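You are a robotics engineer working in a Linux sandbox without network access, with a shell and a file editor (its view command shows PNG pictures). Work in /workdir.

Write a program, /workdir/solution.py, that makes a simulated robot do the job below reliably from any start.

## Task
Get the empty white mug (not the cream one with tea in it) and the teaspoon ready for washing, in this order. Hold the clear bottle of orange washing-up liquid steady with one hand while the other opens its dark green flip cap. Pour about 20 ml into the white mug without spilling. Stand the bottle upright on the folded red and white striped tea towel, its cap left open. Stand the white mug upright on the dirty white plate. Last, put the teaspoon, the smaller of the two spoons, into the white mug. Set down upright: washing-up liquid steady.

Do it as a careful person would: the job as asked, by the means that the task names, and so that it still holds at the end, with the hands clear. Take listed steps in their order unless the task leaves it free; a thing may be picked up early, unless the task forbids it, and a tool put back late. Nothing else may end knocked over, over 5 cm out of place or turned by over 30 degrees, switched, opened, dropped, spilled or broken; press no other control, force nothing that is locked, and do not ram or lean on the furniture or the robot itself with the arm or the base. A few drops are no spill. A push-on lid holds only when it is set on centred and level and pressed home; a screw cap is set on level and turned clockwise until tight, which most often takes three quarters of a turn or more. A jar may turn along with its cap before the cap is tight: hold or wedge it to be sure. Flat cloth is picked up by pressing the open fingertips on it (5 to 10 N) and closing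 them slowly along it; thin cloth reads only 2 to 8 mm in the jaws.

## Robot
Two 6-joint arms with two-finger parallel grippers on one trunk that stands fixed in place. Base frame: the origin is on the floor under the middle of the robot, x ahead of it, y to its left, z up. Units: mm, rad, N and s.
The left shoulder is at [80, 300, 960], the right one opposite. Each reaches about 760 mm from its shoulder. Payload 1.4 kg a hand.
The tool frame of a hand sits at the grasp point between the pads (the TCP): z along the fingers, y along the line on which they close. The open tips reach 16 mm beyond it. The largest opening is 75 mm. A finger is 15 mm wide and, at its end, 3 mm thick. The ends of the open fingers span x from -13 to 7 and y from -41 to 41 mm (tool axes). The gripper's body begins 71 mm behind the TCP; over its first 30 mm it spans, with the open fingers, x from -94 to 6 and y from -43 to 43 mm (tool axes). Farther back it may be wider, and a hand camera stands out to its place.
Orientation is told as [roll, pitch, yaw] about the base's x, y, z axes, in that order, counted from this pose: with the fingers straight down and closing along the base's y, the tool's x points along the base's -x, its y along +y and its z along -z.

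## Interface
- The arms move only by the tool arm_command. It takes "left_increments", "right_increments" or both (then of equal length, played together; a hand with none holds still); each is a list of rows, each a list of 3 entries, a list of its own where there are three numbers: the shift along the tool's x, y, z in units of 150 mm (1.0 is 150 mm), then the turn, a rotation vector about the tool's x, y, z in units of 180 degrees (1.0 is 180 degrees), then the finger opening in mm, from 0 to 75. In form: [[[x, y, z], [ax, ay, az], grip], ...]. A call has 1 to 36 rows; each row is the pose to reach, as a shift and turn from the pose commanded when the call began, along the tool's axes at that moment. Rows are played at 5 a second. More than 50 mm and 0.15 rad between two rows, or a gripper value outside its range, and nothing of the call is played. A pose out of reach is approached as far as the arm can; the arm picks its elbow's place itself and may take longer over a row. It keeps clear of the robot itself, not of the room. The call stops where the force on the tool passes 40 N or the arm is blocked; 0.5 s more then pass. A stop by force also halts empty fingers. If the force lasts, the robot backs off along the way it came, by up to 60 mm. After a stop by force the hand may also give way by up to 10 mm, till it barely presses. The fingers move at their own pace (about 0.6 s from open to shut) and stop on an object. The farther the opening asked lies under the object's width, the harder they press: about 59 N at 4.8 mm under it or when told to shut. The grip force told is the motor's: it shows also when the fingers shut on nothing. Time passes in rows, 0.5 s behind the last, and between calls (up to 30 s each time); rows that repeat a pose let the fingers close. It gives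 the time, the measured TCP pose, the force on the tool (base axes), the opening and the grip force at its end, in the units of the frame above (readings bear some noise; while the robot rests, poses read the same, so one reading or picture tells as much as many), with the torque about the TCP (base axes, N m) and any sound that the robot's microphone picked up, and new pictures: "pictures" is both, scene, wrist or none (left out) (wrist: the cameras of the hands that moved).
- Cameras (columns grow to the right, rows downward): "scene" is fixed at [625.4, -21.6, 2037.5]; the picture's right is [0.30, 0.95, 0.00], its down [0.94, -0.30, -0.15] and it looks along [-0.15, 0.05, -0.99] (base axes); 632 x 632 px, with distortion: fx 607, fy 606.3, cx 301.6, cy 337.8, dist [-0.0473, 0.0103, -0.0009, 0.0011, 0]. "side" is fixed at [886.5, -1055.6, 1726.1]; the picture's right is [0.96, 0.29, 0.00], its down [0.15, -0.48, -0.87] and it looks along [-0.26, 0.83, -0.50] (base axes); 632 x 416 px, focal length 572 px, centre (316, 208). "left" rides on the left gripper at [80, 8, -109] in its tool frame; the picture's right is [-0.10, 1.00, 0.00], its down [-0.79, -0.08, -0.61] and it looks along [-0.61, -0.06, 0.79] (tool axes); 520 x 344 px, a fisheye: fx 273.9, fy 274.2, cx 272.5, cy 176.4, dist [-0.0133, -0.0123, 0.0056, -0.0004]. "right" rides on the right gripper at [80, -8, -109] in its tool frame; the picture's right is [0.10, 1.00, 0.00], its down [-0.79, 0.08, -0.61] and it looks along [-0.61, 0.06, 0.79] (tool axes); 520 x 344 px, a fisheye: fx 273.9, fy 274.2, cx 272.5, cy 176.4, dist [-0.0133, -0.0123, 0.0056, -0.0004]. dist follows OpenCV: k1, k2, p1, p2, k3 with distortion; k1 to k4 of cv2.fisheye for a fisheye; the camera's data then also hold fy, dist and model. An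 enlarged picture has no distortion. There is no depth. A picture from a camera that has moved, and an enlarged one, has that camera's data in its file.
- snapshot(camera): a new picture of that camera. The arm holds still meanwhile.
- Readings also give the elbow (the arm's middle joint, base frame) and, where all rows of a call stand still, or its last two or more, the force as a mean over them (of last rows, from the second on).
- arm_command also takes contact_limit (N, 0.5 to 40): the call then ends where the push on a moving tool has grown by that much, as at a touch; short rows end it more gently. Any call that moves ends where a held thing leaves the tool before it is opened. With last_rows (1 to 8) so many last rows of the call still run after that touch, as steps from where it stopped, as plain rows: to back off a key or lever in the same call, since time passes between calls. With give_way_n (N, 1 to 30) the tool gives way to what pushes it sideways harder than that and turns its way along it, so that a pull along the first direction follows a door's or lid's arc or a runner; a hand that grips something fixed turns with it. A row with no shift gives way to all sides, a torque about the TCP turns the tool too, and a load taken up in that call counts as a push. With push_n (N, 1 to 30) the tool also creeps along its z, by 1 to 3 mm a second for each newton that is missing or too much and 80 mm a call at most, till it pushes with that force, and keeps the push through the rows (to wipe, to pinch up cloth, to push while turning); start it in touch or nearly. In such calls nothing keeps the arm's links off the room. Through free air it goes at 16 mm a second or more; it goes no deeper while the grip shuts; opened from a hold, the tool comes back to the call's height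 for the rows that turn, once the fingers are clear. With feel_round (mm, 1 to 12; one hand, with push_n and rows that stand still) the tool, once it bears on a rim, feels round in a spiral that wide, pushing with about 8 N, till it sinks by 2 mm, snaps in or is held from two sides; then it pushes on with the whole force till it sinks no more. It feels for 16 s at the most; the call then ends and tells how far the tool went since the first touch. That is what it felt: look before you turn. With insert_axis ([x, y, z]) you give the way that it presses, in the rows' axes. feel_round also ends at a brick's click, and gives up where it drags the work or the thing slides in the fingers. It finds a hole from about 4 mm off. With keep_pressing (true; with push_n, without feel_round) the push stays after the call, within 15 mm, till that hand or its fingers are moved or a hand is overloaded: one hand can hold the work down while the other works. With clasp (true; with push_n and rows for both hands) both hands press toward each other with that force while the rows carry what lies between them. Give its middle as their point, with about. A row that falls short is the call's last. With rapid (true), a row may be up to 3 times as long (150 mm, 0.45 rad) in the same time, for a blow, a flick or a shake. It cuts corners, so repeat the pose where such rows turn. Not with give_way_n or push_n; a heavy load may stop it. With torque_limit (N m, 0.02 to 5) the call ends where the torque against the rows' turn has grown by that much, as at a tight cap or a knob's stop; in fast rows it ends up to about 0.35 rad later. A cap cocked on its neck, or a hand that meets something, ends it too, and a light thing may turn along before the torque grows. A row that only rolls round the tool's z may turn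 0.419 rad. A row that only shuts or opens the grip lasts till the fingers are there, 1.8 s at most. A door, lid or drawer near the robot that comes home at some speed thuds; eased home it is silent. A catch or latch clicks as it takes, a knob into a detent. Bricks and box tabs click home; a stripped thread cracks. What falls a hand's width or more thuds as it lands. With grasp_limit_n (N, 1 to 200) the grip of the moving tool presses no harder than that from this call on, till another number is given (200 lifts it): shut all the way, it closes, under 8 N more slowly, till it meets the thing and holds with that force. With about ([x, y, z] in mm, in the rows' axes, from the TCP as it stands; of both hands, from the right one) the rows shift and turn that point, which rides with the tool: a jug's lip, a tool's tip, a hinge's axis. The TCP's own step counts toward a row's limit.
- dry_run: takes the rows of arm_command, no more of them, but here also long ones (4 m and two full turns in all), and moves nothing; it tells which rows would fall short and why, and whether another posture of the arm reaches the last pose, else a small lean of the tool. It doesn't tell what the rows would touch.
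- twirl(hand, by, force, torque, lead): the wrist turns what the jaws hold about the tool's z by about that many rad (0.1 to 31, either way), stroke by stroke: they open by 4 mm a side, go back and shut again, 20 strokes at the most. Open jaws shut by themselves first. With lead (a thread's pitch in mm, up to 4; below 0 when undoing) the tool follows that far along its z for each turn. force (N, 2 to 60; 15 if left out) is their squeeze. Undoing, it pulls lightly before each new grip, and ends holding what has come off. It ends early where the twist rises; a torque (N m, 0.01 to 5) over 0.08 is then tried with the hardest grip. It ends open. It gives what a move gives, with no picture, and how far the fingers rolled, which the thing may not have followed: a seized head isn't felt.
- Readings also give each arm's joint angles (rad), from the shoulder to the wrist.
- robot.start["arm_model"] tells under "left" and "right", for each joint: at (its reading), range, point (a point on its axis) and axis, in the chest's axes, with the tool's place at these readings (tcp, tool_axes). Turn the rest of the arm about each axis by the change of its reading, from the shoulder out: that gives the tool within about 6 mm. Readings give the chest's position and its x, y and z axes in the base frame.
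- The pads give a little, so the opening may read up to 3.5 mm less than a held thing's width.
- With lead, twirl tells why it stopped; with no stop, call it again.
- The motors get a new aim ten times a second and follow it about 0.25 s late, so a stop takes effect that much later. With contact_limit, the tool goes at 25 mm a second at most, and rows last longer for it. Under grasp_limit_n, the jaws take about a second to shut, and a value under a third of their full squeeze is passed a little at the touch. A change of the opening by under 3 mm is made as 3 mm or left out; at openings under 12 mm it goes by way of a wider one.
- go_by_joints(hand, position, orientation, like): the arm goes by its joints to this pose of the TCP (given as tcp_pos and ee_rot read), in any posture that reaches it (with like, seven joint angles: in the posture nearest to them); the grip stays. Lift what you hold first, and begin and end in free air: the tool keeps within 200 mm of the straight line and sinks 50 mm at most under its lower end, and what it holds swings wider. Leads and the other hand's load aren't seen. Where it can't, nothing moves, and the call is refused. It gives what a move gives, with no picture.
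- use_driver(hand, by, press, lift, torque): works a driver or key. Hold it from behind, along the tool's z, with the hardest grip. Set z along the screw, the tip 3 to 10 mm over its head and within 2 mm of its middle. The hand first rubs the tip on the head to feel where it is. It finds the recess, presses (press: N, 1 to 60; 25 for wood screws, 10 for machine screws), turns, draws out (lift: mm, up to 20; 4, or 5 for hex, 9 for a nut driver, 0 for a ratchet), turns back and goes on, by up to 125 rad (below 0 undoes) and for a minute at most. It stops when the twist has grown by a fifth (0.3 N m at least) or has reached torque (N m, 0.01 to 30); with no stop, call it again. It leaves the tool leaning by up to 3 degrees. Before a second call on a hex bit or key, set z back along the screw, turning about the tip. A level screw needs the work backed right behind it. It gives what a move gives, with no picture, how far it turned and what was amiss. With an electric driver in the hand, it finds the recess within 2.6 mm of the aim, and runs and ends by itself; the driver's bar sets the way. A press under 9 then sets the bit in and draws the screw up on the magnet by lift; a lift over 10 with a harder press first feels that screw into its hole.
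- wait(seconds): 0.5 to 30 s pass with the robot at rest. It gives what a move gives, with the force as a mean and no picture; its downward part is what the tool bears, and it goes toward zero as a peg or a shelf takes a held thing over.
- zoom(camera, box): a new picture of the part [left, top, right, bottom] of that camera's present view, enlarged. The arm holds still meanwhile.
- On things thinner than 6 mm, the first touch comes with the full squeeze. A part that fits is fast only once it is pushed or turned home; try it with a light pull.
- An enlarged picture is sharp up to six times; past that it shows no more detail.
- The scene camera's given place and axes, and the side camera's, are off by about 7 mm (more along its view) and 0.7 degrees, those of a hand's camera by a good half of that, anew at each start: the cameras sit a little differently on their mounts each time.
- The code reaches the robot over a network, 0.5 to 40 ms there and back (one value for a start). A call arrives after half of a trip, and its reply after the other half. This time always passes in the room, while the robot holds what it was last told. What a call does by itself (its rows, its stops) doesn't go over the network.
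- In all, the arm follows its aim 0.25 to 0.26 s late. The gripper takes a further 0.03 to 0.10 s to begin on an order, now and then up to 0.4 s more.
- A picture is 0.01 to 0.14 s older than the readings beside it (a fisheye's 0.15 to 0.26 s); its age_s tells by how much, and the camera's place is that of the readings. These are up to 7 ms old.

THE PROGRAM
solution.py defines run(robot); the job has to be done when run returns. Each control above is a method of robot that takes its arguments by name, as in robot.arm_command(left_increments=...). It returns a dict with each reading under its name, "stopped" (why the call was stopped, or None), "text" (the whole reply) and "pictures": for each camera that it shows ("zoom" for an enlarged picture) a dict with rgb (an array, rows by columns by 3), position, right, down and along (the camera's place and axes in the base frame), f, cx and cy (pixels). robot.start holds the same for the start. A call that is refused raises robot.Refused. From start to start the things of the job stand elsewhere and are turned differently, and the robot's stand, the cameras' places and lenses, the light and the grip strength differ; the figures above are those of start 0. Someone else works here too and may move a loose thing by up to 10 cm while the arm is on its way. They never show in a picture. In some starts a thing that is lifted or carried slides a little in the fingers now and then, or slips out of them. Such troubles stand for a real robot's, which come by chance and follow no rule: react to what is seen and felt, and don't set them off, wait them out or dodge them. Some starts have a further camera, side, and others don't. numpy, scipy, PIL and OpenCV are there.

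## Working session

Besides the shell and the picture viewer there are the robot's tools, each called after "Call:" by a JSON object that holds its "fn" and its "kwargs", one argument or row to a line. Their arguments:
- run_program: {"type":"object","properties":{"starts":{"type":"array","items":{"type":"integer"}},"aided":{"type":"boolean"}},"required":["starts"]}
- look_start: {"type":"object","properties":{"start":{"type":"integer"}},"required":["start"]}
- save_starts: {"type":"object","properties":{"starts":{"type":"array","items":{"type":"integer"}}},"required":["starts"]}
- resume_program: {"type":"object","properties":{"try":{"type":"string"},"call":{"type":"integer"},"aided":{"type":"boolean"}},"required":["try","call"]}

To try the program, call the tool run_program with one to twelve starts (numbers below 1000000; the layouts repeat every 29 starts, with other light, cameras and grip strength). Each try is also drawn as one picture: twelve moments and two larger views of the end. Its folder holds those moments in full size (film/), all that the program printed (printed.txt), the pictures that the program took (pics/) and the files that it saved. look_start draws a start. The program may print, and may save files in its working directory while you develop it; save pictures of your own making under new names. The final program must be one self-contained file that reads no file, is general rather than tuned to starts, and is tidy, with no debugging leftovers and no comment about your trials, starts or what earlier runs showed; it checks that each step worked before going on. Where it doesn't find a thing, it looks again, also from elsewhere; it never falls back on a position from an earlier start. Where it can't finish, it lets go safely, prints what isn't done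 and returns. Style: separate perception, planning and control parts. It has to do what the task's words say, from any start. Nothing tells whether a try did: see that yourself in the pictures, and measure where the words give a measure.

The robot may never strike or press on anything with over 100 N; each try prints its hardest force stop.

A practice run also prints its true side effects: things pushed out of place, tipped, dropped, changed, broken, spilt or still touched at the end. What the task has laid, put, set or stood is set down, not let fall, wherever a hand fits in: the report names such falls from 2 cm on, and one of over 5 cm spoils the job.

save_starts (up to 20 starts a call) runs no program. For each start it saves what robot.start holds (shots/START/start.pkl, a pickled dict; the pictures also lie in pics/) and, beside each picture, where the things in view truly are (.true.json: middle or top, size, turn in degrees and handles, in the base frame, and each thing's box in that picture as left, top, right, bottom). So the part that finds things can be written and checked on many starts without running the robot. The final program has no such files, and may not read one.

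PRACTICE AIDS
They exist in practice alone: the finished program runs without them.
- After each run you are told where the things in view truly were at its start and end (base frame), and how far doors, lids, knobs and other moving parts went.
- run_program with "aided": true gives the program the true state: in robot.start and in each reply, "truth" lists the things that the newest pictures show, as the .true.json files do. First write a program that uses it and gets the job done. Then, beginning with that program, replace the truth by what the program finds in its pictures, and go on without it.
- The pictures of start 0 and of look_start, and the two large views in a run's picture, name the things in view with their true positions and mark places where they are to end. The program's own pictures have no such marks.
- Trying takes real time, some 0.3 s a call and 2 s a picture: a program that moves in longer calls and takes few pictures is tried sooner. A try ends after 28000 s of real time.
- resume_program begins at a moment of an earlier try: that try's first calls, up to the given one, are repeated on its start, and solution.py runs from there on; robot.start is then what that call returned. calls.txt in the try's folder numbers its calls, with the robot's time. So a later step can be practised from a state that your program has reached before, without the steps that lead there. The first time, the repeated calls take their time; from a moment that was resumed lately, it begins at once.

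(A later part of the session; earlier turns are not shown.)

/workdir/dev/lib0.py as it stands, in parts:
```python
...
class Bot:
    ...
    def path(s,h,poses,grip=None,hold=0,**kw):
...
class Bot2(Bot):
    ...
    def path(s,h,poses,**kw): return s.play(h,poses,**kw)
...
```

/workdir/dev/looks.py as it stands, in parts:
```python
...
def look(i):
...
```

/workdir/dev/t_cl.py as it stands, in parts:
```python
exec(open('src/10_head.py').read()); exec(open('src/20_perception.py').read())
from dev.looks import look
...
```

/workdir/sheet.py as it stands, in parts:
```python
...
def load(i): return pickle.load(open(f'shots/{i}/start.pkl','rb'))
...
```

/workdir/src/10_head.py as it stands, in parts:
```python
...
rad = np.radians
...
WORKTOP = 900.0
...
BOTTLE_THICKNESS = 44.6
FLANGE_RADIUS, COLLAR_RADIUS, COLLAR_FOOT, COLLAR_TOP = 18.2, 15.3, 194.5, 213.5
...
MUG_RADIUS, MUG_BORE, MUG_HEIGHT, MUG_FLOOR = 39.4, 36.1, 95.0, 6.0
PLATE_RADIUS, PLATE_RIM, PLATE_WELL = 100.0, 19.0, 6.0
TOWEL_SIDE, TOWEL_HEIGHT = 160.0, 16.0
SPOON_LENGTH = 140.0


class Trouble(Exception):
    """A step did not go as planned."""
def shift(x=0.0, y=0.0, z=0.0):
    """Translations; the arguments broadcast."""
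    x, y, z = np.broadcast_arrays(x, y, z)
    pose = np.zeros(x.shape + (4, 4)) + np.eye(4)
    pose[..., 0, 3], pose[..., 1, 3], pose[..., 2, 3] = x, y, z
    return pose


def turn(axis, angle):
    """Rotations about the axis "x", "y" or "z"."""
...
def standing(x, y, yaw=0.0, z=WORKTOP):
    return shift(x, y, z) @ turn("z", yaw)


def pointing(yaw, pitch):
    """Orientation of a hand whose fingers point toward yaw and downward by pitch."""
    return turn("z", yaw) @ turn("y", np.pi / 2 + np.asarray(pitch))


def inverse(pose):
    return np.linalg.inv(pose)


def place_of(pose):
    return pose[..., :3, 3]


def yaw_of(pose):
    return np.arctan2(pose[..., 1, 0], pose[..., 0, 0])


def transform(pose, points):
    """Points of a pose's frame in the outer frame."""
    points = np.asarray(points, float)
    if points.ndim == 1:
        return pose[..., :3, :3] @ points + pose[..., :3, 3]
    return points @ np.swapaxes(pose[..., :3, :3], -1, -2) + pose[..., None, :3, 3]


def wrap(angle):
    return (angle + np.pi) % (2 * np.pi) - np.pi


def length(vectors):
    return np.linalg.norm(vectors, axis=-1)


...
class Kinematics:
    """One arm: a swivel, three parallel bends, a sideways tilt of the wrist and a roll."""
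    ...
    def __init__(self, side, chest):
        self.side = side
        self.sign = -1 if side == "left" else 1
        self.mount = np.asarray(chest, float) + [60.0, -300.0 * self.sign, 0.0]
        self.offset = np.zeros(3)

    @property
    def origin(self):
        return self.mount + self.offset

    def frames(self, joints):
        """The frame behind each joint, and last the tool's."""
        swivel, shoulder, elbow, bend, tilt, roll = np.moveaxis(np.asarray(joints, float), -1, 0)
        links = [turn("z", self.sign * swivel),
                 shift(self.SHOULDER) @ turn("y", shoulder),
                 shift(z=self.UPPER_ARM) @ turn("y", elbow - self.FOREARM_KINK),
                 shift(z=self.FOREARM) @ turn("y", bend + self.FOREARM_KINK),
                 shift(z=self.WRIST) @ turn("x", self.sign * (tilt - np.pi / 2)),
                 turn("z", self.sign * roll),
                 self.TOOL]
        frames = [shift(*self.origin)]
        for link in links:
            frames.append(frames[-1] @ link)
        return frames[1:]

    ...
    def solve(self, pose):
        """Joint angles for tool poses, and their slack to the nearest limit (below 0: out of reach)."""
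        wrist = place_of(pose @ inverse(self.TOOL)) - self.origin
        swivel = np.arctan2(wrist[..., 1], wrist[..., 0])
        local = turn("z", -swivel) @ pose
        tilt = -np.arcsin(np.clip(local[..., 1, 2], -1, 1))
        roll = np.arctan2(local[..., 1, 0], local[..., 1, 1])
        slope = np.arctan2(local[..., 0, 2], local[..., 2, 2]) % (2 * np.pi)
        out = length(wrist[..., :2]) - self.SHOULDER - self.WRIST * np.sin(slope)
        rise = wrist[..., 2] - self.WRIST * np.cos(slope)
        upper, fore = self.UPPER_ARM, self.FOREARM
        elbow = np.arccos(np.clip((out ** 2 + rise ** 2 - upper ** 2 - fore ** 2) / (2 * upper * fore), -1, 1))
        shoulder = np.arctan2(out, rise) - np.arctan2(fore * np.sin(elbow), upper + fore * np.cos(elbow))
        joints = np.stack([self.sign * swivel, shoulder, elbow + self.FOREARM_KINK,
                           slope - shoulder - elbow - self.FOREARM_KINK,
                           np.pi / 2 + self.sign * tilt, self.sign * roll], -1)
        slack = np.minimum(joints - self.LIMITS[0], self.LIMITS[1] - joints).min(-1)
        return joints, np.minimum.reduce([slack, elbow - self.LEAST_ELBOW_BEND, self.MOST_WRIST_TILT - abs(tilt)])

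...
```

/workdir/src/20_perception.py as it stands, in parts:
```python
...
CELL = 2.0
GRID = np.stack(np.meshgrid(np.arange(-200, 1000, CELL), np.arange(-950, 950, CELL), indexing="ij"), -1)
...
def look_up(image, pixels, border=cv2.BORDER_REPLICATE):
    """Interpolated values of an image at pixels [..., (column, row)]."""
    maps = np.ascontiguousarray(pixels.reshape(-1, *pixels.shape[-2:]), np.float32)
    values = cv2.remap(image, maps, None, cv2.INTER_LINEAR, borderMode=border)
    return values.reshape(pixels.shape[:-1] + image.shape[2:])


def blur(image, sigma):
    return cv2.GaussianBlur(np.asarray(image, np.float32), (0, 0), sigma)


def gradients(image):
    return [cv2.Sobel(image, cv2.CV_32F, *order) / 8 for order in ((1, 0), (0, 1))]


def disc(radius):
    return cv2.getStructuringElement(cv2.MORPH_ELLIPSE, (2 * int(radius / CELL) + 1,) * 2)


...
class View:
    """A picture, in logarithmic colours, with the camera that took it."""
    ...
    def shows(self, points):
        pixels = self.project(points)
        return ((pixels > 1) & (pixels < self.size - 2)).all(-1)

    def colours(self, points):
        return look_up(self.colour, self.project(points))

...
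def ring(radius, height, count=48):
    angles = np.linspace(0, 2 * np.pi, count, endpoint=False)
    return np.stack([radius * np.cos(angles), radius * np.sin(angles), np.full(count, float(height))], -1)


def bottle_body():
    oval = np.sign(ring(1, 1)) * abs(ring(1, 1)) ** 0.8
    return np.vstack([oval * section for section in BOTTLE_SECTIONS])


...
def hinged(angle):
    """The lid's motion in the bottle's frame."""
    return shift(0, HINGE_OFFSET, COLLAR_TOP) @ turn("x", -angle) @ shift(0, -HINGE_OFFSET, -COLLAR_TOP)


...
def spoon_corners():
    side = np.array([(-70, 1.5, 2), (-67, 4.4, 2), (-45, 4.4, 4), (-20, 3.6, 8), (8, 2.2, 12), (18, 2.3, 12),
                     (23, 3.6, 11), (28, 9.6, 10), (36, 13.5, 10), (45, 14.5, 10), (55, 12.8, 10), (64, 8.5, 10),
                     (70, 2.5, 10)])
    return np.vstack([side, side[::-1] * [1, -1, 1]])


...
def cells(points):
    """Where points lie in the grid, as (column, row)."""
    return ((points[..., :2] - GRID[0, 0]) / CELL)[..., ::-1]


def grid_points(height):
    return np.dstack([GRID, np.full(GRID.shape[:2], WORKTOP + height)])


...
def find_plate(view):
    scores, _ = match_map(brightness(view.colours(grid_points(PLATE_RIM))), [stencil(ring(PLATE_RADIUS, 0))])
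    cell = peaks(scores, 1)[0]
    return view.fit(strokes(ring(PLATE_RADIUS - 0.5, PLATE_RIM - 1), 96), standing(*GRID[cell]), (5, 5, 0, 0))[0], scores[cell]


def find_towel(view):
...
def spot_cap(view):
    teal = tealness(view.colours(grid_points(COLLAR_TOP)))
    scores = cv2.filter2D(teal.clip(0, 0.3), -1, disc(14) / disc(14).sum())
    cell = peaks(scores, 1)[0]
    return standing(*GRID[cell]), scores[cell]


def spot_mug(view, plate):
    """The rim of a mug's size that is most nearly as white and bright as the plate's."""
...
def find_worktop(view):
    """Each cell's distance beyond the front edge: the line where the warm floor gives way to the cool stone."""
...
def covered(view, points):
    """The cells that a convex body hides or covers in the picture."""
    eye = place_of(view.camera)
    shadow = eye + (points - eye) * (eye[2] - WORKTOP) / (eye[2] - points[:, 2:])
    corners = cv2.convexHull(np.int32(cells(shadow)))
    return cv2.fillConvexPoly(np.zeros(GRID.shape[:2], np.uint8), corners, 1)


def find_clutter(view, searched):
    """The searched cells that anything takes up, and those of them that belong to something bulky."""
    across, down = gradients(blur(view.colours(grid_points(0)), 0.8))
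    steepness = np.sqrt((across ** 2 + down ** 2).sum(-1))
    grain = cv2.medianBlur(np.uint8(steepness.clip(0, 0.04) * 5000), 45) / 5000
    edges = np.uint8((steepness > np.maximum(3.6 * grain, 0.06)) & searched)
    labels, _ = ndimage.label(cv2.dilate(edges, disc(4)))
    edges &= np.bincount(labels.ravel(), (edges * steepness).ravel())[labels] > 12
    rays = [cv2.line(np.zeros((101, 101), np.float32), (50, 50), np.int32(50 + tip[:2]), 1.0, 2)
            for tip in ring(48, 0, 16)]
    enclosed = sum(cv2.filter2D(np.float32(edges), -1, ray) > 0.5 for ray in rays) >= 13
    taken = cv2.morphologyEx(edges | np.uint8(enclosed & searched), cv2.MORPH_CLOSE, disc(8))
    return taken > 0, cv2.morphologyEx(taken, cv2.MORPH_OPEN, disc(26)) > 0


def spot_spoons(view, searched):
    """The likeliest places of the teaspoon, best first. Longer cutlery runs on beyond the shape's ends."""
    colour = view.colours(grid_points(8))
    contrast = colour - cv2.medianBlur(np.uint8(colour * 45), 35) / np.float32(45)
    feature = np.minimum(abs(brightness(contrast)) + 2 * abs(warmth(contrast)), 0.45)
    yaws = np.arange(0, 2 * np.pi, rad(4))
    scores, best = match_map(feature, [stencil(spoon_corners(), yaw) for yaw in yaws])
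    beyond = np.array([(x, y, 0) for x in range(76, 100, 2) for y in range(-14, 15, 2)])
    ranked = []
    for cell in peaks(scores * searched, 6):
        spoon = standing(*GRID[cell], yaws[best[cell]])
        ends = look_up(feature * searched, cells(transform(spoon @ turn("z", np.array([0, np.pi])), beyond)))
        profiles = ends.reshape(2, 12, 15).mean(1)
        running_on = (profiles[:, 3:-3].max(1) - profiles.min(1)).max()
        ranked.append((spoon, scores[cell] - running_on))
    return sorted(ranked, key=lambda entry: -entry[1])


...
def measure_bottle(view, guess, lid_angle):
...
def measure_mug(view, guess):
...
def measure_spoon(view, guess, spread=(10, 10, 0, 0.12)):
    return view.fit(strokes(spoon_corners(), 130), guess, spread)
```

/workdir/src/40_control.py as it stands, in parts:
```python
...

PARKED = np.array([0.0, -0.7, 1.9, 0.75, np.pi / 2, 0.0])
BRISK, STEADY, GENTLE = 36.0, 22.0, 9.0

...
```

View /workdir/view/a.png

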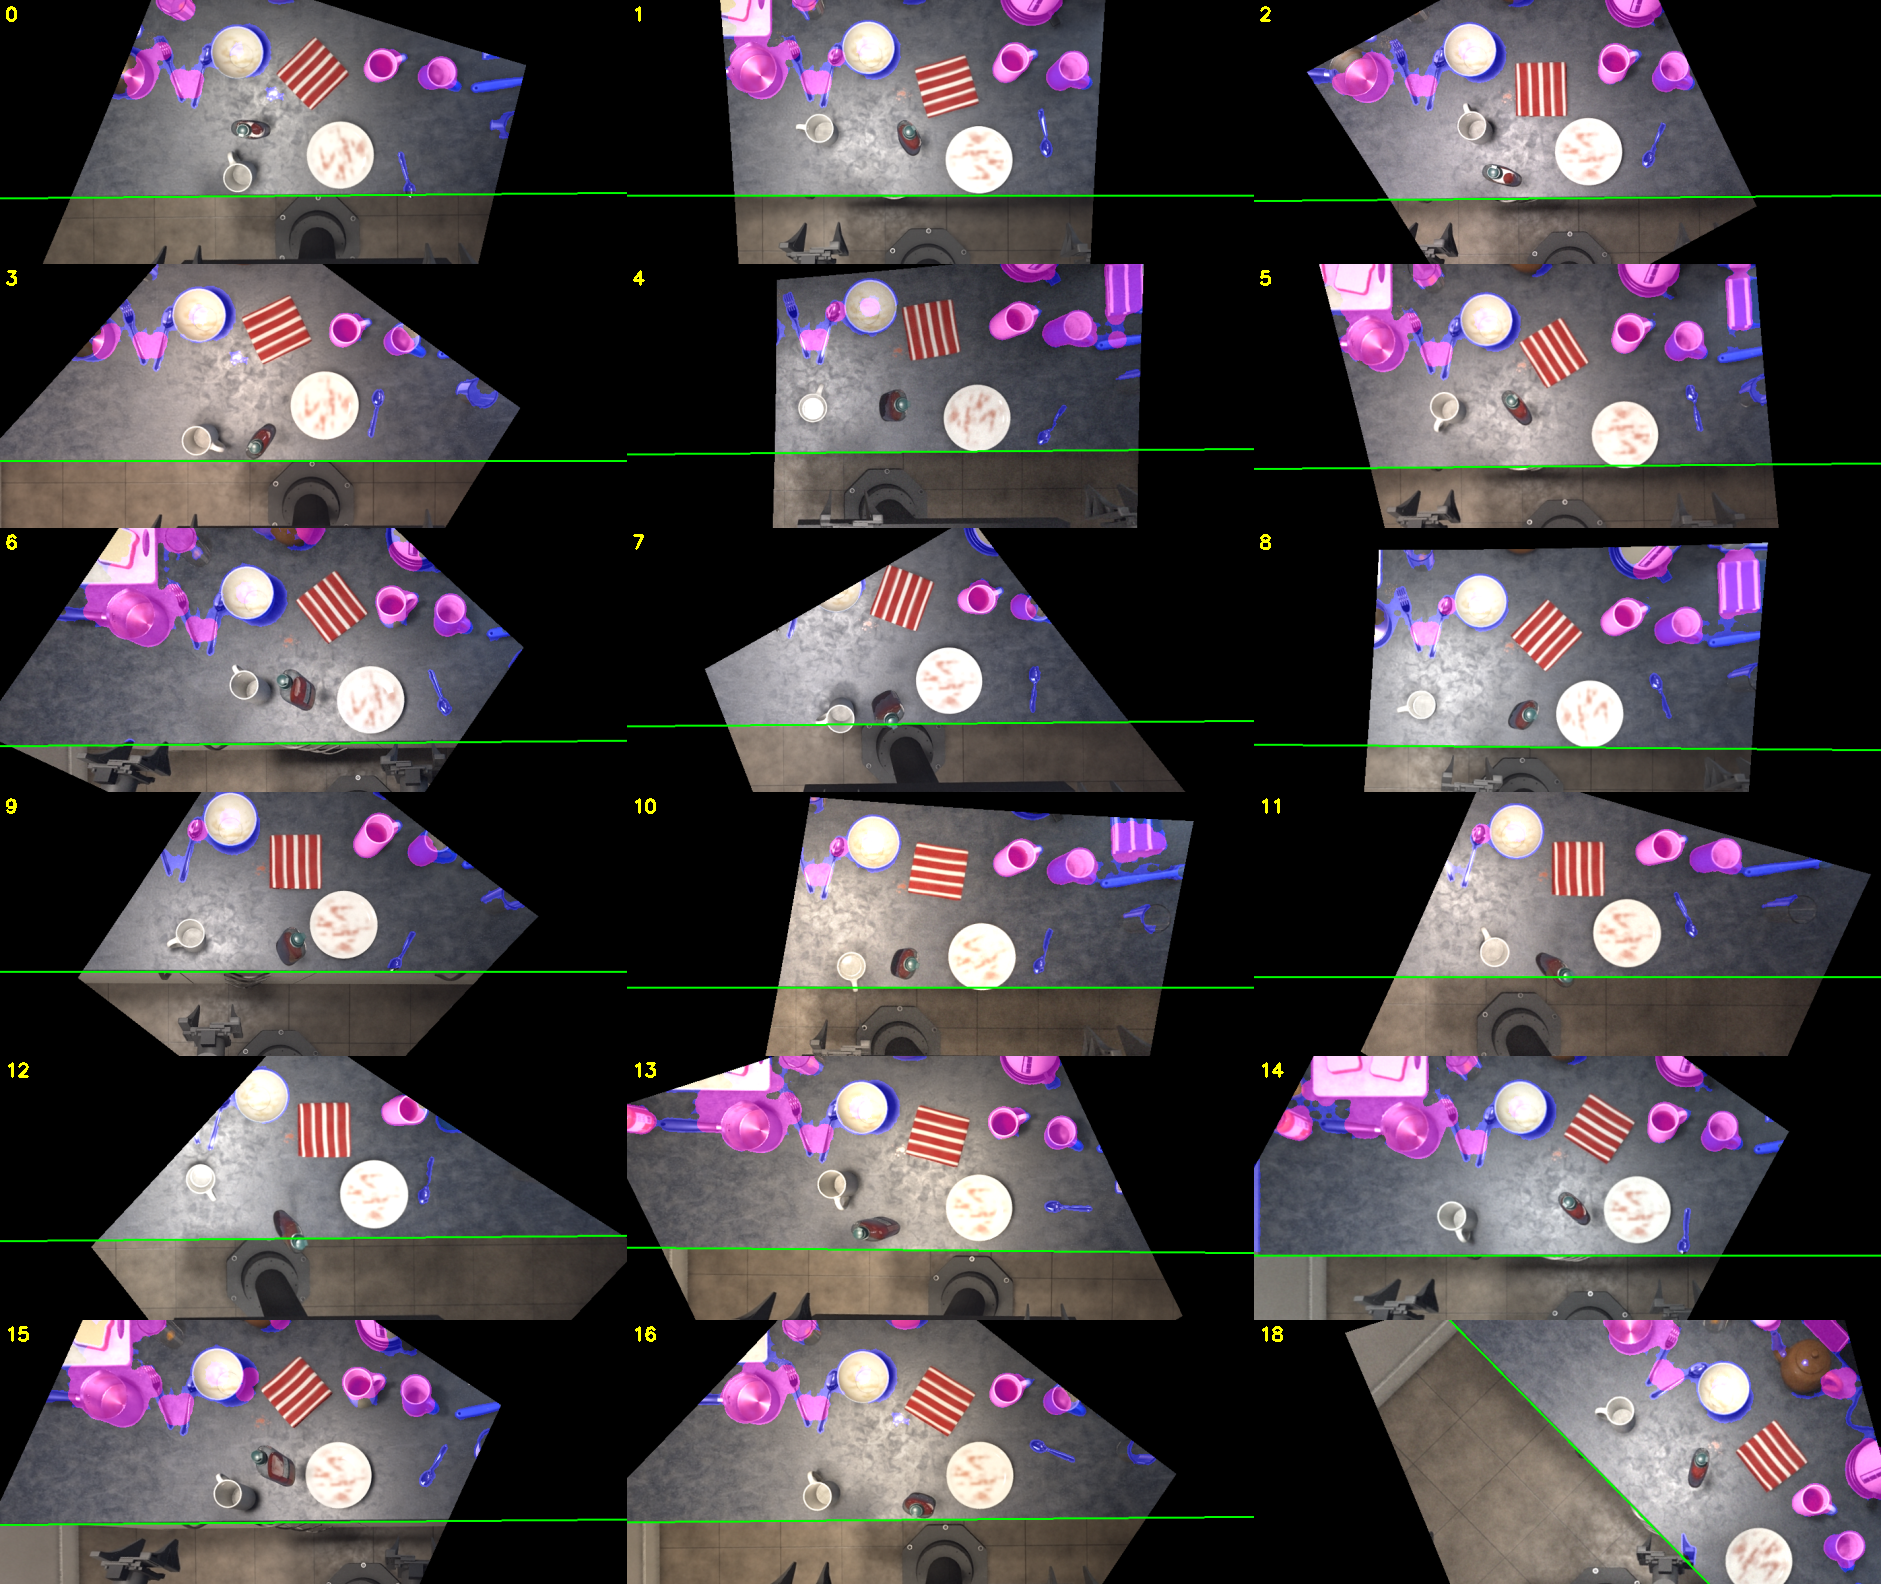

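```bash
cd /workdir; python3 - <<'E'
s=open('src/20_perception.py').read()
a=s.index("def find_clutter"); b=s.index("def spot_spoons")
s=s[:a]+'''def find_clutter(view, searched):
    """The searched cells that other things take up. Marks too small to be things are left out."""
    across, down = gradients(blur(view.colours(grid_points(0)), 0.8))
    steepness = np.sqrt((across ** 2 + down ** 2).sum(-1))
    grain = cv2.medianBlur(np.uint8(steepness.clip(0, 0.04) * 5000), 45) / 5000
    edges = np.uint8((steepness > np.maximum(3.6 * grain, 0.06)) & searched)
    labels, _ = ndimage.label(cv2.morphologyEx(edges, cv2.MORPH_CLOSE, disc(4)))
    spans = [max(side.stop - side.start for side in box) * CELL for box in ndimage.find_objects(labels)]
    return ndimage.binary_fill_holes(np.array([0, *spans])[labels] > 72)


'''+s[b:]
open('src/20_perception.py','w').write(s)
s=open('src/10_head.py').read()
s=s.replace('''        self.offset = np.zeros(3)

''','''        self.offset, self.zero = np.zeros(3), np.zeros(6)

''')
s=s.replace("np.moveaxis(np.asarray(joints, float), -1, 0)","np.moveaxis(joints + self.zero, -1, 0)")
s=s.replace("np.pi / 2 + self.sign * tilt, self.sign * roll], -1)","np.pi / 2 + self.sign * tilt, self.sign * roll], -1) - self.zero")
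open('src/10_head.py','w').write(s)
E
cat > src/30_planning.py <<'E'
# ======================================================================================
# Planning: which hand takes a thing how, where it goes, and by which way
# ======================================================================================

CLUTTER_HEIGHT, LIFT = 105.0, 32.0
LEAST_ROOM, AMPLE_ROOM = 7.0, 30.0
OPENING = {"bottle": 75.0, "mug": 32.0, "spoon": 36.0}
LID_OPENING, LID_LIFT = 60.0, rad(40)
TIP_CORNER = shift(7.0, 0.0, 16.0)

# Things as obstacles: upright prisms round a line, as (from, to, hollow radius, thickness, bottom, top).
PRISMS = {
    "bottle": [((-19, 0), (19, 0), 0, 23, 0, 182), ((0, 0), (0, 0), 0, 18, 182, 223)],
    "open lid": [((0, 14), (0, 30), 0, 13, 210, 236)],
    "mug": [((0, 0), (0, 0), 37.7, 2, 0, MUG_HEIGHT), ((40, 0), (70, 0), 0, 8, 0, 87)],
    "plate": [((0, 0), (0, 0), 85, 15, 0, PLATE_RIM), ((0, 0), (0, 0), 0, 75, 0, PLATE_WELL)],
    "towel": [((0, 0), (0, 0), 0, 90, 0, TOWEL_HEIGHT)] + [((-68, y), (68, -y), 0, 17, 0, TOWEL_HEIGHT)
                                                          for y in (-68, 68)],
    "spoon": [((-62, 0), (58, 0), 0, 12, 0, 14)],
}

# Whatever moves is a set of balls (x, y, z, radius).
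BALLS = {
    "bottle": np.array([(x, 0, z, 23) for x in (-19, 19) for z in (20, 55, 90, 125, 160)]
                       + [(0, 0, 200, 18), (0, 27, 222, 14)]),
    "mug": np.array([(*point, 15) for z in (14, 48, 81) for point in ring(25, z, 6)]
                    + [(60, 0, 35, 18), (60, 0, 68, 18)]),
    "spoon": np.array([(-66, 0, 3, 4), (-40, 0, 5, 4), (-15, 0, 9, 4), (10, 0, 12, 4), (44, 0, 12, 13), (64, 0, 10, 6)]),
}
FINGER = np.array([(x, radius, z, radius) for z, radius, xs in
                   ((14, 2, (5, -3)), (0, 3, (4, -14)), (-20, 5.5, (1.5, -15, -30)), (-38, 8, (-1, -25, -48)),
                    (-57, 11, (-4, -30, -56, -83))) for x in xs])
HAND = np.array([(x, y, -81, 10) for x in (-4, -30, -57, -84) for y in (-33, 0, 33)]
                + [(-44, 0, -118, 31), (-44, 0, -166, 42), (-80, 0, -101, 19),
                   (30, 0, -112, 8), (55, 0, -117, 8), (88, 8, -121, 17), (88, -8, -121, 17)])
LINKS = {1: np.array([(0, 0, z, 44) for z in (150, 205, 264)]),
         2: np.array([(0, 0, z, 42) for z in (55, 110, 160, 205)]),
         3: np.array([(0, 0, 0, 48)]),
         4: np.array([(-40, 0, 0, 38)])}
MAST = np.array([(-30, 0, z, 45) for z in range(950, 1600, 50)], float)


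def placed(pose, balls):
    centres = transform(pose, balls[:, :3])
    return np.concatenate([centres, np.broadcast_to(balls[:, 3:], centres.shape[:-1] + (1,))], -1)


def arm_balls(model, joints, opening, load=None):
    """The arm, fingers first, with a load of (name, grasp)."""
    frames = model.frames(joints)
    finger = FINGER + [0, opening / 2, 0, 0]
    parts = [placed(frames[-1], np.vstack([finger, finger * [1, -1, 1, 1], HAND]))]
    parts += [placed(frames[index], balls) for index, balls in LINKS.items()]
    if load is not None:
        parts.append(placed(frames[-1] @ inverse(load[1]), BALLS[load[0]]))
    return np.concatenate(parts, -2)


def prism_distance(sideways, height, bottom, top):
    upward = np.maximum(height - top, bottom - height)
    return np.hypot(np.maximum(sideways, 0), np.maximum(upward, 0)) + np.minimum(np.maximum(sideways, upward), 0)


def ball_distance(balls, others):
    """The least gap between two sets of balls."""
    a, b = balls[..., :3], others[..., :3]
    squares = (a * a).sum(-1)[..., None] + (b * b).sum(-1)[..., None, :] - 2 * a @ np.swapaxes(b, -1, -2)
    return (np.sqrt(abs(squares)) - balls[..., 3:] - others[..., None, :, 3]).min((-1, -2))


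def grasps_of(name):
    """The ways to hold a thing, as tool poses in its frame, and what each costs."""
    if name == "bottle":
        ways = [(turn("z", end) @ shift(-4, 0, height) @ pointing(skew, rad(pitch)),
                 (height - 134) / 80 + pitch / 30 + 2 * abs(skew))
                for end, (height, pitch), skew in
                product((0, np.pi), ((134, 0), (144, 0), (144, 6)), rad([0, -10, 10]))]
    elif name == "mug":
        ways = [(turn("z", angle) @ shift(MUG_BORE, side * 13, MUG_HEIGHT - 12 - pitch / 4)
                 @ pointing(side * np.pi / 2, rad(pitch)) @ inverse(TIP_CORNER), (60 - pitch) / 50)
                for angle, side, pitch in product(rad(np.arange(60, 301, 20)), (-1, 1), (30, 40, 50, 60))]
    else:
        ways = [(shift(-42 + 3 * np.cos(yaw), 0, 0) @ pointing(yaw, rad(pitch)) @ inverse(TIP_CORNER),
                 abs(pitch - 78) / 100)
                for yaw, pitch in product((0, np.pi), (50, 57, 64, 71, 78, 88))]
    return np.array([way[0] for way in ways]), np.array([way[1] for way in ways])


def poised(name, hand):
    """Where the hand waits before it closes in on a thing, and where it withdraws to."""
    return hand @ shift(z=-48) if name == "bottle" else shift(z=48 if name == "mug" else 35) @ hand


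def lid_moves(bottle, yaw):
    """Hand poses that open the lid from the yaw given in the bottle's frame:
    poised, pinch, lid lifted, finger behind it, lid swept over, withdrawn."""
    aim = pointing(yaw, rad(6))
    reach = 9 + 5 * np.maximum(-np.sin(yaw), 0)
    pinch = shift(reach * np.cos(yaw), reach * np.sin(yaw) - 1.6, COLLAR_TOP + 3.5) @ aim @ inverse(TIP_CORNER)
    finger = shift(-7, np.sign(np.cos(yaw)) * LID_OPENING / 2, -5)
    behind, swept = (shift(0, y, COLLAR_TOP + 14) @ aim @ finger for y in (-22, 40 - 12 * abs(np.sin(yaw))))
    moves = [pinch @ shift(z=-42), pinch, hinged(LID_LIFT) @ pinch, behind, swept,
             shift(z=22) @ swept @ shift(z=-35)]
    return bottle[..., None, :, :] @ np.stack(moves, -3)


def pouring(spot, tilt):
    """The bottle's poses at these tilts, beside a mug at spot; it tips toward the spot's -y."""
    marks = rad([0, 20, 45, 60, 72, 85, 110])
    aside = np.interp(tilt, marks, [135, 95, 48, 26, 20, 20, 21])
    height = np.interp(tilt, marks, [COLLAR_TOP + LIFT + 5, 242, 200, 162, 134, 124, 121])
    return spot[..., None, :, :] @ shift(0, aside, height) @ turn("x", tilt) @ shift(z=-COLLAR_TOP)


def spoon_in_mug(mug, grasp, yaw, pitch, height):
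    """The hand's pose with the spoon's tip that high over the mug's floor and its shaft across the bore's middle."""
    hand = pointing(yaw, pitch)
    tip = transform(hand, transform(inverse(grasp), (SPOON_LENGTH / 2, 0, 10)))
    lean = tip[..., :2] / -tip[..., 2:].clip(max=-1)
    goal = place_of(mug) + np.concatenate([36 * lean, np.zeros_like(lean[..., :1])], -1)
    return shift(z=MUG_FLOOR + height) @ shift(*np.moveaxis(goal - tip, -1, 0)) @ hand


@dataclass
class Choice:
    """A way to do something and its merit; -inf where there is none."""
    merit: float = -np.inf
    plan: object = None

    def __bool__(self):
        return bool(self.merit > -np.inf)


def best_of(merits, plans):
    if not len(merits):
        return Choice()
    best = int(np.argmax(merits))
    return Choice(merits[best], plans[best])


class Planner:
    def __init__(self, scene, arms):
        self.scene, self.arms = scene, arms
        self.random = np.random.default_rng(0)

    def other(self, arm):
        return next(other for other in self.arms if other is not arm)

    # --- Room and reach

    def room(self, balls, without=(), floor=0.0):
        """The least gap between balls and the scene. floor is added to their gaps above the worktop."""
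        height = balls[..., 2] - WORKTOP
        gaps = [height + floor, prism_distance(look_up(self.scene.clutter, cells(balls)), height, -500, CLUTTER_HEIGHT)]
        for name, pose in self.scene.poses.items():
            if name in without:
                continue
            local = transform(inverse(pose), balls[..., :3])
            parts = PRISMS[name] + (PRISMS["open lid"] if name == "bottle" and self.scene.lid_angle > 0 else [])
            for start, end, hollow, thickness, bottom, top in parts:
                line, point = np.subtract(end, start), local[..., :2] - start
                nearest = (point @ line / (line @ line + 1e-9)).clip(0, 1)[..., None] * line
                sideways = abs(length(point - nearest) - hollow) - thickness
                gaps.append(prism_distance(sideways, local[..., 2], bottom or -500, top))
        return (np.min(gaps, 0) - balls[..., 3]).min(-1)

    def rate(self, arm, poses, opening, without, load=None, beside=None, least_slack=0.04, touching=False):
        """The merit of each run of hand poses [n, k, 4, 4], by its room and its slack to the joints' limits."""
        joints, slack = arm.model.solve(poses)
        merits, slack = np.full(len(poses), -np.inf), slack.min(-1) - least_slack
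        for batch in np.array_split(np.flatnonzero(slack > 0), 1 + (slack > 0).sum() // 200):
            if not len(batch):
                continue
            balls = arm_balls(arm.model, joints[batch], opening, load)
            floor = touching * AMPLE_ROOM * (np.arange(balls.shape[-2]) < 2 * len(FINGER))
            room = self.room(balls, without, floor)
            if beside is not None:
                room = np.minimum(room, ball_distance(balls, beside[batch, None]))
            room = room.min(-1)
            merit = np.sqrt(room.clip(0, AMPLE_ROOM) / AMPLE_ROOM) * 2 + np.sqrt(slack[batch].clip(0, 0.3) / 0.3)
            merits[batch] = np.where(room > LEAST_ROOM, merit, -np.inf)
        return merits

    def rate_hold(self, arm, name, hands, without=(), **options):
        """The merit of taking or leaving a standing thing with these hand poses."""
        poses = np.stack([hands, poised(name, hands), shift(z=LIFT) @ hands], 1)
        return self.rate(arm, poses, OPENING[name], (name, *without), touching=name == "spoon", **options)

    def free_spots(self, name, count):
        """Poses in which a thing can stand on bare worktop that has been seen."""
        places = GRID[(self.scene.bare > 0) & self.within(760)]
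        spots = standing(*self.random.choice(places, 6 * count).T, self.random.uniform(-np.pi, np.pi, 6 * count))
        footprint = placed(spots, BALLS[name] * [1, 1, 0, 1])
        on_top = (look_up(self.scene.bare, cells(footprint)) - footprint[..., 3]).min(-1)
        return spots[(on_top > 18) & (self.room(footprint, (name,), floor=500) > 22)][:count]

    def within(self, distance):
        return np.any([length(GRID - arm.model.origin[:2]) < distance for arm in self.arms], 0)

    def travel(self, name, spots):
        """The cost of moving a thing to each spot."""
        here = self.scene.poses[name]
        return length(place_of(spots) - place_of(here)) / 600 + abs(wrap(yaw_of(spots) - yaw_of(here))) / 8

    # --- Tasks: each tells how well an arm can do it with a given grasp

    def opening(self, arm, grasp, stations):
        """Where the bottle is to stand while the other hand opens it, and that hand's yaw in the bottle's frame."""
        holding = self.rate_hold(arm, "bottle", stations @ grasp) - self.travel("bottle", stations)
        holding[0] += 0.3
        stations, holding = stations[holding > -np.inf], holding[holding > -np.inf]
        skews = rad(np.arange(-40, 41, 10))
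        station, skew = (index.ravel() for index in np.indices((len(stations), len(skews))))
        yaws = (np.pi if grasp[0, 2] > 0 else 0) + skews[skew]
        holder = arm_balls(arm.model, arm.model.solve(stations @ grasp)[0], BOTTLE_THICKNESS)
        merits = self.rate(self.other(arm), lid_moves(stations[station], yaws), LID_OPENING, ("bottle",),
                           beside=holder[station])
        merits = (merits + holding[station]) / 2 - skews[skew] ** 2
        return best_of(merits, list(zip(stations[station], yaws)))

    def stations(self):
        spots = self.free_spots("bottle", 6000)
        shared = np.all([length(place_of(spots) - arm.model.origin) < 720 for arm in self.arms], 0)
        return np.concatenate([self.scene.poses["bottle"][None], spots[shared]])

    def pour(self, arm, grasp):
        """How the frame of pouring() is to be turned about the mug."""
        spots = self.scene.poses["mug"] @ turn("z", rad(np.arange(0, 360, 6)))
        hands = pouring(spots, rad([0, 20, 45, 60, 72, 85, 106])) @ grasp
        merits = self.rate(arm, hands, BOTTLE_THICKNESS, ("bottle",), load=("bottle", grasp))
        return best_of(merits - self.travel("bottle", hands[:, 0] @ inverse(grasp)) / 2, spots)

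    def stand(self, arm, grasp, name, support):
        """Where the bottle is to stand on the towel, or the mug on the plate."""
        centre = self.scene.poses[support]
        shorts = np.arange(0, 43, 3) if support == "towel" else np.array([0, 8])
        short, yaw = (grid.ravel() for grid in np.meshgrid(shorts, rad(np.arange(0, 360, 4))))
        inward = arm.model.origin[:2] - place_of(centre)[:2]
        spots = standing(*(place_of(centre)[:2] + short[:, None] * inward / length(inward)).T, yaw,
                         WORKTOP + SUPPORT_HEIGHT[support])
        merits = self.rate_hold(arm, name, spots @ grasp, least_slack=0.0 if support == "towel" else 0.04)
        return best_of(merits - short / 40 - (short / 28) ** 4 - self.travel(name, spots) / 2, spots)

    def insert(self, arm, grasp):
        """The hand's yaw and pitch for lowering the spoon into the mug, and how high over its floor it lets go."""
        ways = np.array(list(product(rad(np.arange(-170, 171, 10)), rad([0, 5, 10, 15, 20]), (2.0, 11.0))))
        yaw, pitch, height = ways.T
        hands = spoon_in_mug(self.scene.poses["mug"], grasp, yaw, pitch, height)
        lean = np.arccos(-(hands @ inverse(grasp))[:, 2, 0].clip(-1, 1))
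        poses = np.stack([hands, shift(z=MUG_HEIGHT + 20) @ hands, shift(z=25) @ hands @ shift(z=-30)], 1)
        merits = self.rate(arm, poses, OPENING["spoon"], ("spoon",)) - 3 * lean ** 2 - height / 40
        return best_of(np.where(lean < rad(29), merits, -np.inf), ways)

    # --- Choosing hand and grasp

    def next_hold(self, name, task, bonus=lambda arm, grasp: 0.0):
        """How to take a thing for a task: (arm, grasp, None), or (arm, grasp, spot) where it first has to be
        put down at spot and taken anew. A hand that holds it already keeps it if it can."""
        grasps, costs = grasps_of(name)
        holder = next((arm for arm in self.arms if arm.held == name), None)
        if holder:
            takes = [(holder, holder.grasp, 0.0)]
        else:
            takes = [(arm, grasp, merit) for arm in self.arms for grasp, merit in
                     zip(grasps, self.rate_hold(arm, name, self.scene.poses[name] @ grasps) - costs) if merit > -np.inf]
            takes = sorted(takes, key=lambda take: -take[2])[:40]
        merits = [merit + task(arm, grasp).merit for arm, grasp, merit in takes]
        merits = [merit + (bonus(*take[:2]) if merit > -np.inf else 0) for merit, take in zip(merits, takes)]
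        direct = best_of(merits, [(arm, grasp, None) for arm, grasp, _ in takes])
        if direct:
            return direct.plan
        spots = self.free_spots(name, 900)
        uses = [(arm, grasp, task(arm, grasp).merit - cost) for arm in self.arms for grasp, cost in zip(grasps, costs)]
        uses = sorted((use for use in uses if use[2] > -np.inf), key=lambda use: -use[2])[:24]
        if not (takes and uses):
            raise Trouble(f"no hand can {'use' if takes else 'take'} the {name} where it is")
        leaving, retaking = (np.array([self.rate_hold(arm, name, spots @ grasp, least_slack=0.1) + merit
                                       for arm, grasp, merit in ways]) for ways in (takes[:24], uses))
        relay = best_of(leaving.max(0) + retaking.max(0) - self.travel(name, spots),
                        [(*takes[take][:2], spot) for take, spot in zip(leaving.argmax(0), spots)])
        if not relay:
            raise Trouble(f"there is no place to take the {name} anew")
        return relay.plan

    def viewpoint(self, arm, point, then):
        """Joint angles from which the hand camera sees a point from a safe distance, near the hand pose then."""
        yaw, pitch, distance = np.array(list(product(rad(np.arange(-180, 180, 10)), rad(np.arange(10, 81, 10)),
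                                                     (110, 140)))).T
        hands = shift(*point) @ pointing(yaw, pitch) @ shift(z=-distance)
        joints, slack = arm.model.solve(hands)
        joints = joints[slack > 0.05]
        if not len(joints):
            raise Trouble(f"the {arm.side} hand finds no place to look from")
        room = self.clearance(arm, joints)
        return joints[np.argmax(room.clip(max=55) / 15 - length(joints - arm.model.solve(then)[0]))]

    # --- Ways

    def clearance(self, arm, joints):
        """The gap between the arm, with what it holds, and everything else."""
        other = self.other(arm)
        balls = arm_balls(arm.model, joints, arm.gap, (arm.held, arm.grasp) if arm.held else None)
        robot = np.vstack([arm_balls(other.model, other.joints, other.gap), MAST])
        return np.minimum(self.room(balls, (arm.held,)), ball_distance(balls, robot))

    def free_way(self, arm, goal):
        """A joint path through free air."""
        start = arm.joints
        between = start + self.random.uniform(0, 1, (120, 1)) * (goal - start)
        raised = arm.model.solve(shift(*self.random.uniform((-120, -60, 20), (20, 60, 200), (120, 3)).T)
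                                 @ arm.model.pose(between))[0]
        vias = np.vstack([raised, between + self.random.normal(0, 0.35, (120, 6)), [PARKED]])
        vias = vias[((vias > arm.model.LIMITS[0] + 0.1) & (vias < arm.model.LIMITS[1] - 0.1)).all(-1)]
        return self._way(arm, start, goal, vias, (500, 450, 350, 220, 170, 110), 45,
                         lambda joints: (joints, np.ones(len(joints))))

    def carrying_way(self, arm, start, goal):
        """A joint path that takes the held thing, upright and low, from one raised pose to another."""
        ahead = np.arctan2(arm.grasp[1, 2], arm.grasp[0, 2])
        start, goal = (np.array([*place_of(pose), wrap(yaw_of(pose) + ahead)]) for pose in (start, goal))
        vias = start + self.random.uniform(0, 1, (300, 1)) * (goal - start)
        vias += self.random.normal(0, 1, (300, 4)) * (90, 90, 0, 0.5)
        vias[:, 2] += self.random.choice([0, 0, 15, 25, 100], 300)

        def solve(states):
            return arm.model.solve(standing(*states[:, :2].T, states[:, 3] - ahead, states[:, 2]) @ arm.grasp)
        return self._way(arm, start, goal, vias, (1, 1, 3, 150), 24, solve)

    def _way(self, arm, start, goal, vias, weights, wanted, solve):
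        """The shortest chain of straight legs that keeps the wanted gap, or less where the ends have less."""
        def gaps(states):
            joints, slack = solve(states)
            return np.where(slack > -0.03, self.clearance(arm, joints), -np.inf)

        def leg(a, b):
            return np.linspace(a, b, 2 + int(length((b - a) * weights) / 12))

        ends, via_gaps = gaps(np.array([start, goal])), gaps(vias)
        for gap, growth in ((wanted, 0.25), (wanted * 0.6, 0.08), (LEAST_ROOM, 0.0)):
            nodes = np.vstack([start, goal, vias[via_gaps > gap][:70]])
            costs, tried = length((nodes[:, None] - nodes) * weights) + 30, set()
            for _ in range(120):
                before = dijkstra(costs, indices=1, return_predecessors=True)[1]
                chain = [0]
                while before[chain[-1]] >= 0:
                    chain.append(before[chain[-1]])
                legs = list(zip(chain, chain[1:]))
                if not legs:
                    break
                if tried.issuperset(legs):
                    return solve(np.vstack([leg(nodes[a], nodes[b]) for a, b in legs]))[0]
                for a, b in set(legs) - tried:
                    states = leg(nodes[a], nodes[b])
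                    near_ends = (ends - 3 + growth * length((states[:, None] - [start, goal]) * weights)).min(-1)
                    tried.add((a, b))
                    if (gaps(states) < np.minimum(gap, near_ends)).any():
                        costs[a, b] = costs[b, a] = 0
        raise Trouble(f"the {arm.side} arm finds no clear way")
E
python3 - <<'E'
s=open('/workdir/src/10_head.py').read()
s=s.replace("SPOON_LENGTH = 140.0\n","SPOON_LENGTH = 140.0\nSUPPORT_HEIGHT = {\"towel\": TOWEL_HEIGHT, \"plate\": PLATE_WELL}\nPARKED = np.array([0.0, -0.7, 1.9, 0.75, np.pi / 2, 0.0])\n")
open('/workdir/src/10_head.py','w').write(s)
s=open('/workdir/src/40_control.py').read()
s=s.replace("PARKED = np.array([0.0, -0.7, 1.9, 0.75, np.pi / 2, 0.0])\n","")
open('/workdir/src/40_control.py','w').write(s)
E
cat > dev/t_plan.py <<'E'
import sys,time,os,pickle
for f in ('10_head','20_perception','30_planning'): exec(open(f'src/{f}.py').read())
from dev.looks import look
from types import SimpleNamespace as NS
np.set_printoptions(precision=2,suppress=True,linewidth=200)
def scene_of(i):
    f=f'/tmp/sc{i}.pkl'
    if not os.path.exists(f):
        d=look(i); v=View(d['scene']); T=d['T']
        w=find_worktop(v); p=find_plate(v)[0]; t=find_towel(v)[0]; b=measure_bottle(View(d['washing-up liquid bottle']),spot_cap(v)[0],0)[0]; m=measure_mug(View(d['mug']),spot_mug(v,p)[0])[0]
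        known=covered(v,transform(p,ring(100,19)))|covered(v,transform(t@turn('z',np.pi/4),ring(116,12,4)))|covered(v,transform(b,np.vstack([bottle_body(),ring(18,222)])))|covered(v,transform(m,np.vstack([ring(40,0),ring(40,95),[[80,0,85],[80,0,20]]])))
        searched=(w>10)&v.shows(grid_points(0))&(cv2.dilate(known,disc(12))==0)
        S=spot_spoons(v,searched); s=measure_spoon(View(d['teaspoon']),S[0][0])[0]
        print('   spoon',int(length(place_of(s)[:2]-T['spoon'][:2])),np.array([x[1] for x in S]))
        searched&=cv2.dilate(covered(v,transform(s,spoon_corners())),disc(14))==0
        c=find_clutter(v,searched)
        off=np.r_[place_of(p)[:2]-T['plate'][:2],0]
        pickle.dump((dict(bottle=b,mug=m,plate=p,towel=t,spoon=s),np.float32(ndimage.distance_transform_edt(~c)*CELL),np.float32(ndimage.distance_transform_edt((w>0)&v.shows(grid_points(0))&~c)*CELL),off),open(f,'wb'))
    P,c,b,off=pickle.load(open(f,'rb'))
    return NS(poses=P,clutter=c,bare=b,lid_angle=0.),off
def desc(p): return '(%d,%d,%d)'%(*place_of(p)[:2],np.degrees(yaw_of(p)))
def hd(p): return 'y%d p%d'%(np.degrees(np.arctan2(p[1,2],p[0,2])),np.degrees(np.arcsin(-p[2,2])))
def sim(sc,off,ways=True):
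    arms=[NS(side=s,model=Kinematics(s,[0,0,960]),held=None,grasp=None,joints=PARKED,gap=75.) for s in ('left','right')]
    for a in arms: a.model.offset=off
    P=Planner(sc,arms); log=[]
    def go(a,q):
        if ways: P.free_way(a,q)
        a.joints=q
    def carry(a,name,goal):
        if ways:
            if name=='spoon': a.joints=a.model.solve(shift(z=LIFT)@sc.poses[name]@a.grasp)[0]; P.free_way(a,a.model.solve(goal@a.grasp)[0])
            else: P.carrying_way(a,shift(z=max(0,WORKTOP+LIFT-sc.poses[name][2,3]))@sc.poses[name],goal)
        a.joints=a.model.solve(goal@a.grasp)[0]
    def release(a,name):
        a.joints=a.model.solve(poised(name,sc.poses[name]@a.grasp))[0]; a.held=None; a.gap=OPENING[name]; go(a,PARKED)
    def hold(name,task,**kw):
        for k in range(3):
            a,g,spot=P.next_hold(name,task,**kw)
            if not a.held:
                h=sc.poses[name]@g; a.gap=OPENING[name]
                go(a,P.viewpoint(a,transform(sc.poses[name],(0,0,dict(bottle=204,mug=95,spoon=5)[name])),h)); go(a,a.model.solve(poised(name,h))[0])
                a.held,a.grasp=name,g; a.gap=dict(bottle=45,mug=6,spoon=8)[name]; a.joints=a.model.solve(h)[0]; log.append(f'{a.side[0].upper()}:{name[0]} {hd(h)}')
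            if spot is None: return a
            carry(a,name,shift(z=LIFT)@spot); sc.poses[name]=spot; log.append('VIA'+desc(spot)); release(a,name)
        raise Trouble('loop')
    try:
        st=P.stations(); a=hold('bottle',lambda a,g:P.opening(a,g,st),bonus=lambda a,g:0.8*bool(P.pour(a,g))); c=P.opening(a,a.grasp,st); s,yaw=c.plan
        if not np.allclose(s,sc.poses['bottle']): carry(a,'bottle',shift(z=LIFT)@s); sc.poses['bottle']=s; a.joints=a.model.solve(s@a.grasp)[0]
        log.append('open%s a%d %.1f|'%(desc(s),np.degrees(wrap(2*yaw)/2),c.merit))
        o=P.other(a); M=lid_moves(s,yaw); o.gap=60; go(o,P.viewpoint(o,transform(s,(0,0,204)),M[1])); go(o,o.model.solve(M[0])[0]); sc.lid_angle=2.5; o.joints=o.model.solve(M[-1])[0]; go(o,PARKED)
        tw=lambda a,g:P.stand(a,g,'bottle','towel')
        a=hold('bottle',P.pour,bonus=lambda a,g:0.8*bool(tw(a,g))); c=P.pour(a,a.grasp); b=pouring(c.plan,np.zeros(1))[0]; carry(a,'bottle',b); sc.poses['bottle']=b; log.append('pour %s %.1f|'%(hd(b@a.grasp),c.merit))
        a=hold('bottle',tw); c=tw(a,a.grasp); carry(a,'bottle',shift(z=LIFT-8)@c.plan); sc.poses['bottle']=c.plan; log.append('towel -%d %.1f|'%(length(place_of(c.plan)[:2]-place_of(sc.poses['towel'])[:2]),c.merit)); release(a,'bottle')
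        tw=lambda a,g:P.stand(a,g,'mug','plate')
        a=hold('mug',tw); c=tw(a,a.grasp); carry(a,'mug',shift(z=LIFT+5)@c.plan); sc.poses['mug']=c.plan; log.append('plate %.1f|'%c.merit); release(a,'mug')
        a=hold('spoon',P.insert); c=P.insert(a,a.grasp); h=spoon_in_mug(sc.poses['mug'],a.grasp,*c.plan); carry(a,'spoon',shift(z=115)@h@inverse(a.grasp)); log.append('in %s h%d %.1f'%(hd(h),c.plan[2],c.merit))
    except Trouble as t: log.append('FAIL '+str(t))
    return ' '.join(log)
if __name__=='__main__':
  for i in map(int,sys.argv[1:]):
    sc,off=scene_of(i); t0=time.time(); r=sim(sc,off); print(i,r,'%.0fs'%(time.time()-t0),flush=True)
E
export PYTHONPATH=$PYTHONPATH:. OMP_NUM_THREADS=1; (python3 dev/t_plan.py 0 1 2 3 4 5 6 7 8 9 > /tmp/a.txt 2>&1 &  python3 dev/t_plan.py 10 11 12 13 14 15 16 17 18 19 > /tmp/b.txt 2>&1; wait); cat /tmp/a.txt /tmp/b.txt
```

```text
   spoon 16 [0.49 0.31 0.29 0.29 0.05 0.02]
Traceback (most recent call last):
  File "/workdir/dev/t_plan.py", line 62, in <module>
    sc,off=scene_of(i); t0=time.time(); r=sim(sc,off); print(i,r,'%.0fs'%(time.time()-t0),flush=True)
                                          ~~~^^^^^^^^
  File "/workdir/dev/t_plan.py", line 48, in sim
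    st=P.stations(); a=hold('bottle',lambda a,g:P.opening(a,g,st),bonus=lambda a,g:0.8*bool(P.pour(a,g))); c=P.opening(a,a.grasp,st); s,yaw=c.plan
  File "<string>", line 222, in stations
  File "<string>", line 194, in free_spots
  File "<string>", line 18, in look_up
cv2.error: OpenCV(4.12.0) /io/opencv/modules/imgproc/src/imgwarp.cpp:1713: error: (-215:Assertion failed) dst.cols < SHRT_MAX && dst.rows < SHRT_MAX && src.cols < SHRT_MAX && src.rows < SHRT_MAX in function 'remap'

   spoon 7 [0.48 0.34 0.31 0.24 0.24 0.02]
Traceback (most recent call last):
  File "/workdir/dev/t_plan.py", line 62, in <module>
    sc,off=scene_of(i); t0=time.time(); r=sim(sc,off); print(i,r,'%.0fs'%(time.time()-t0),flush=True)
                                          ~~~^^^^^^^^
  File "/workdir/dev/t_plan.py", line 48, in sim
    st=P.stations(); a=hold('bottle',lambda a,g:P.opening(a,g,st),bonus=lambda a,g:0.8*bool(P.pour(a,g))); c=P.opening(a,a.grasp,st); s,yaw=c.plan
  File "<string>", line 222, in stations
  File "<string>", line 194, in free_spots
  File "<string>", line 18, in look_up
cv2.error: OpenCV(4.12.0) /io/opencv/modules/imgproc/src/imgwarp.cpp:1713: error: (-215:Assertion failed) dst.cols < SHRT_MAX && dst.rows < SHRT_MAX && src.cols < SHRT_MAX && src.rows < SHRT_MAX in function 'remap'
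```

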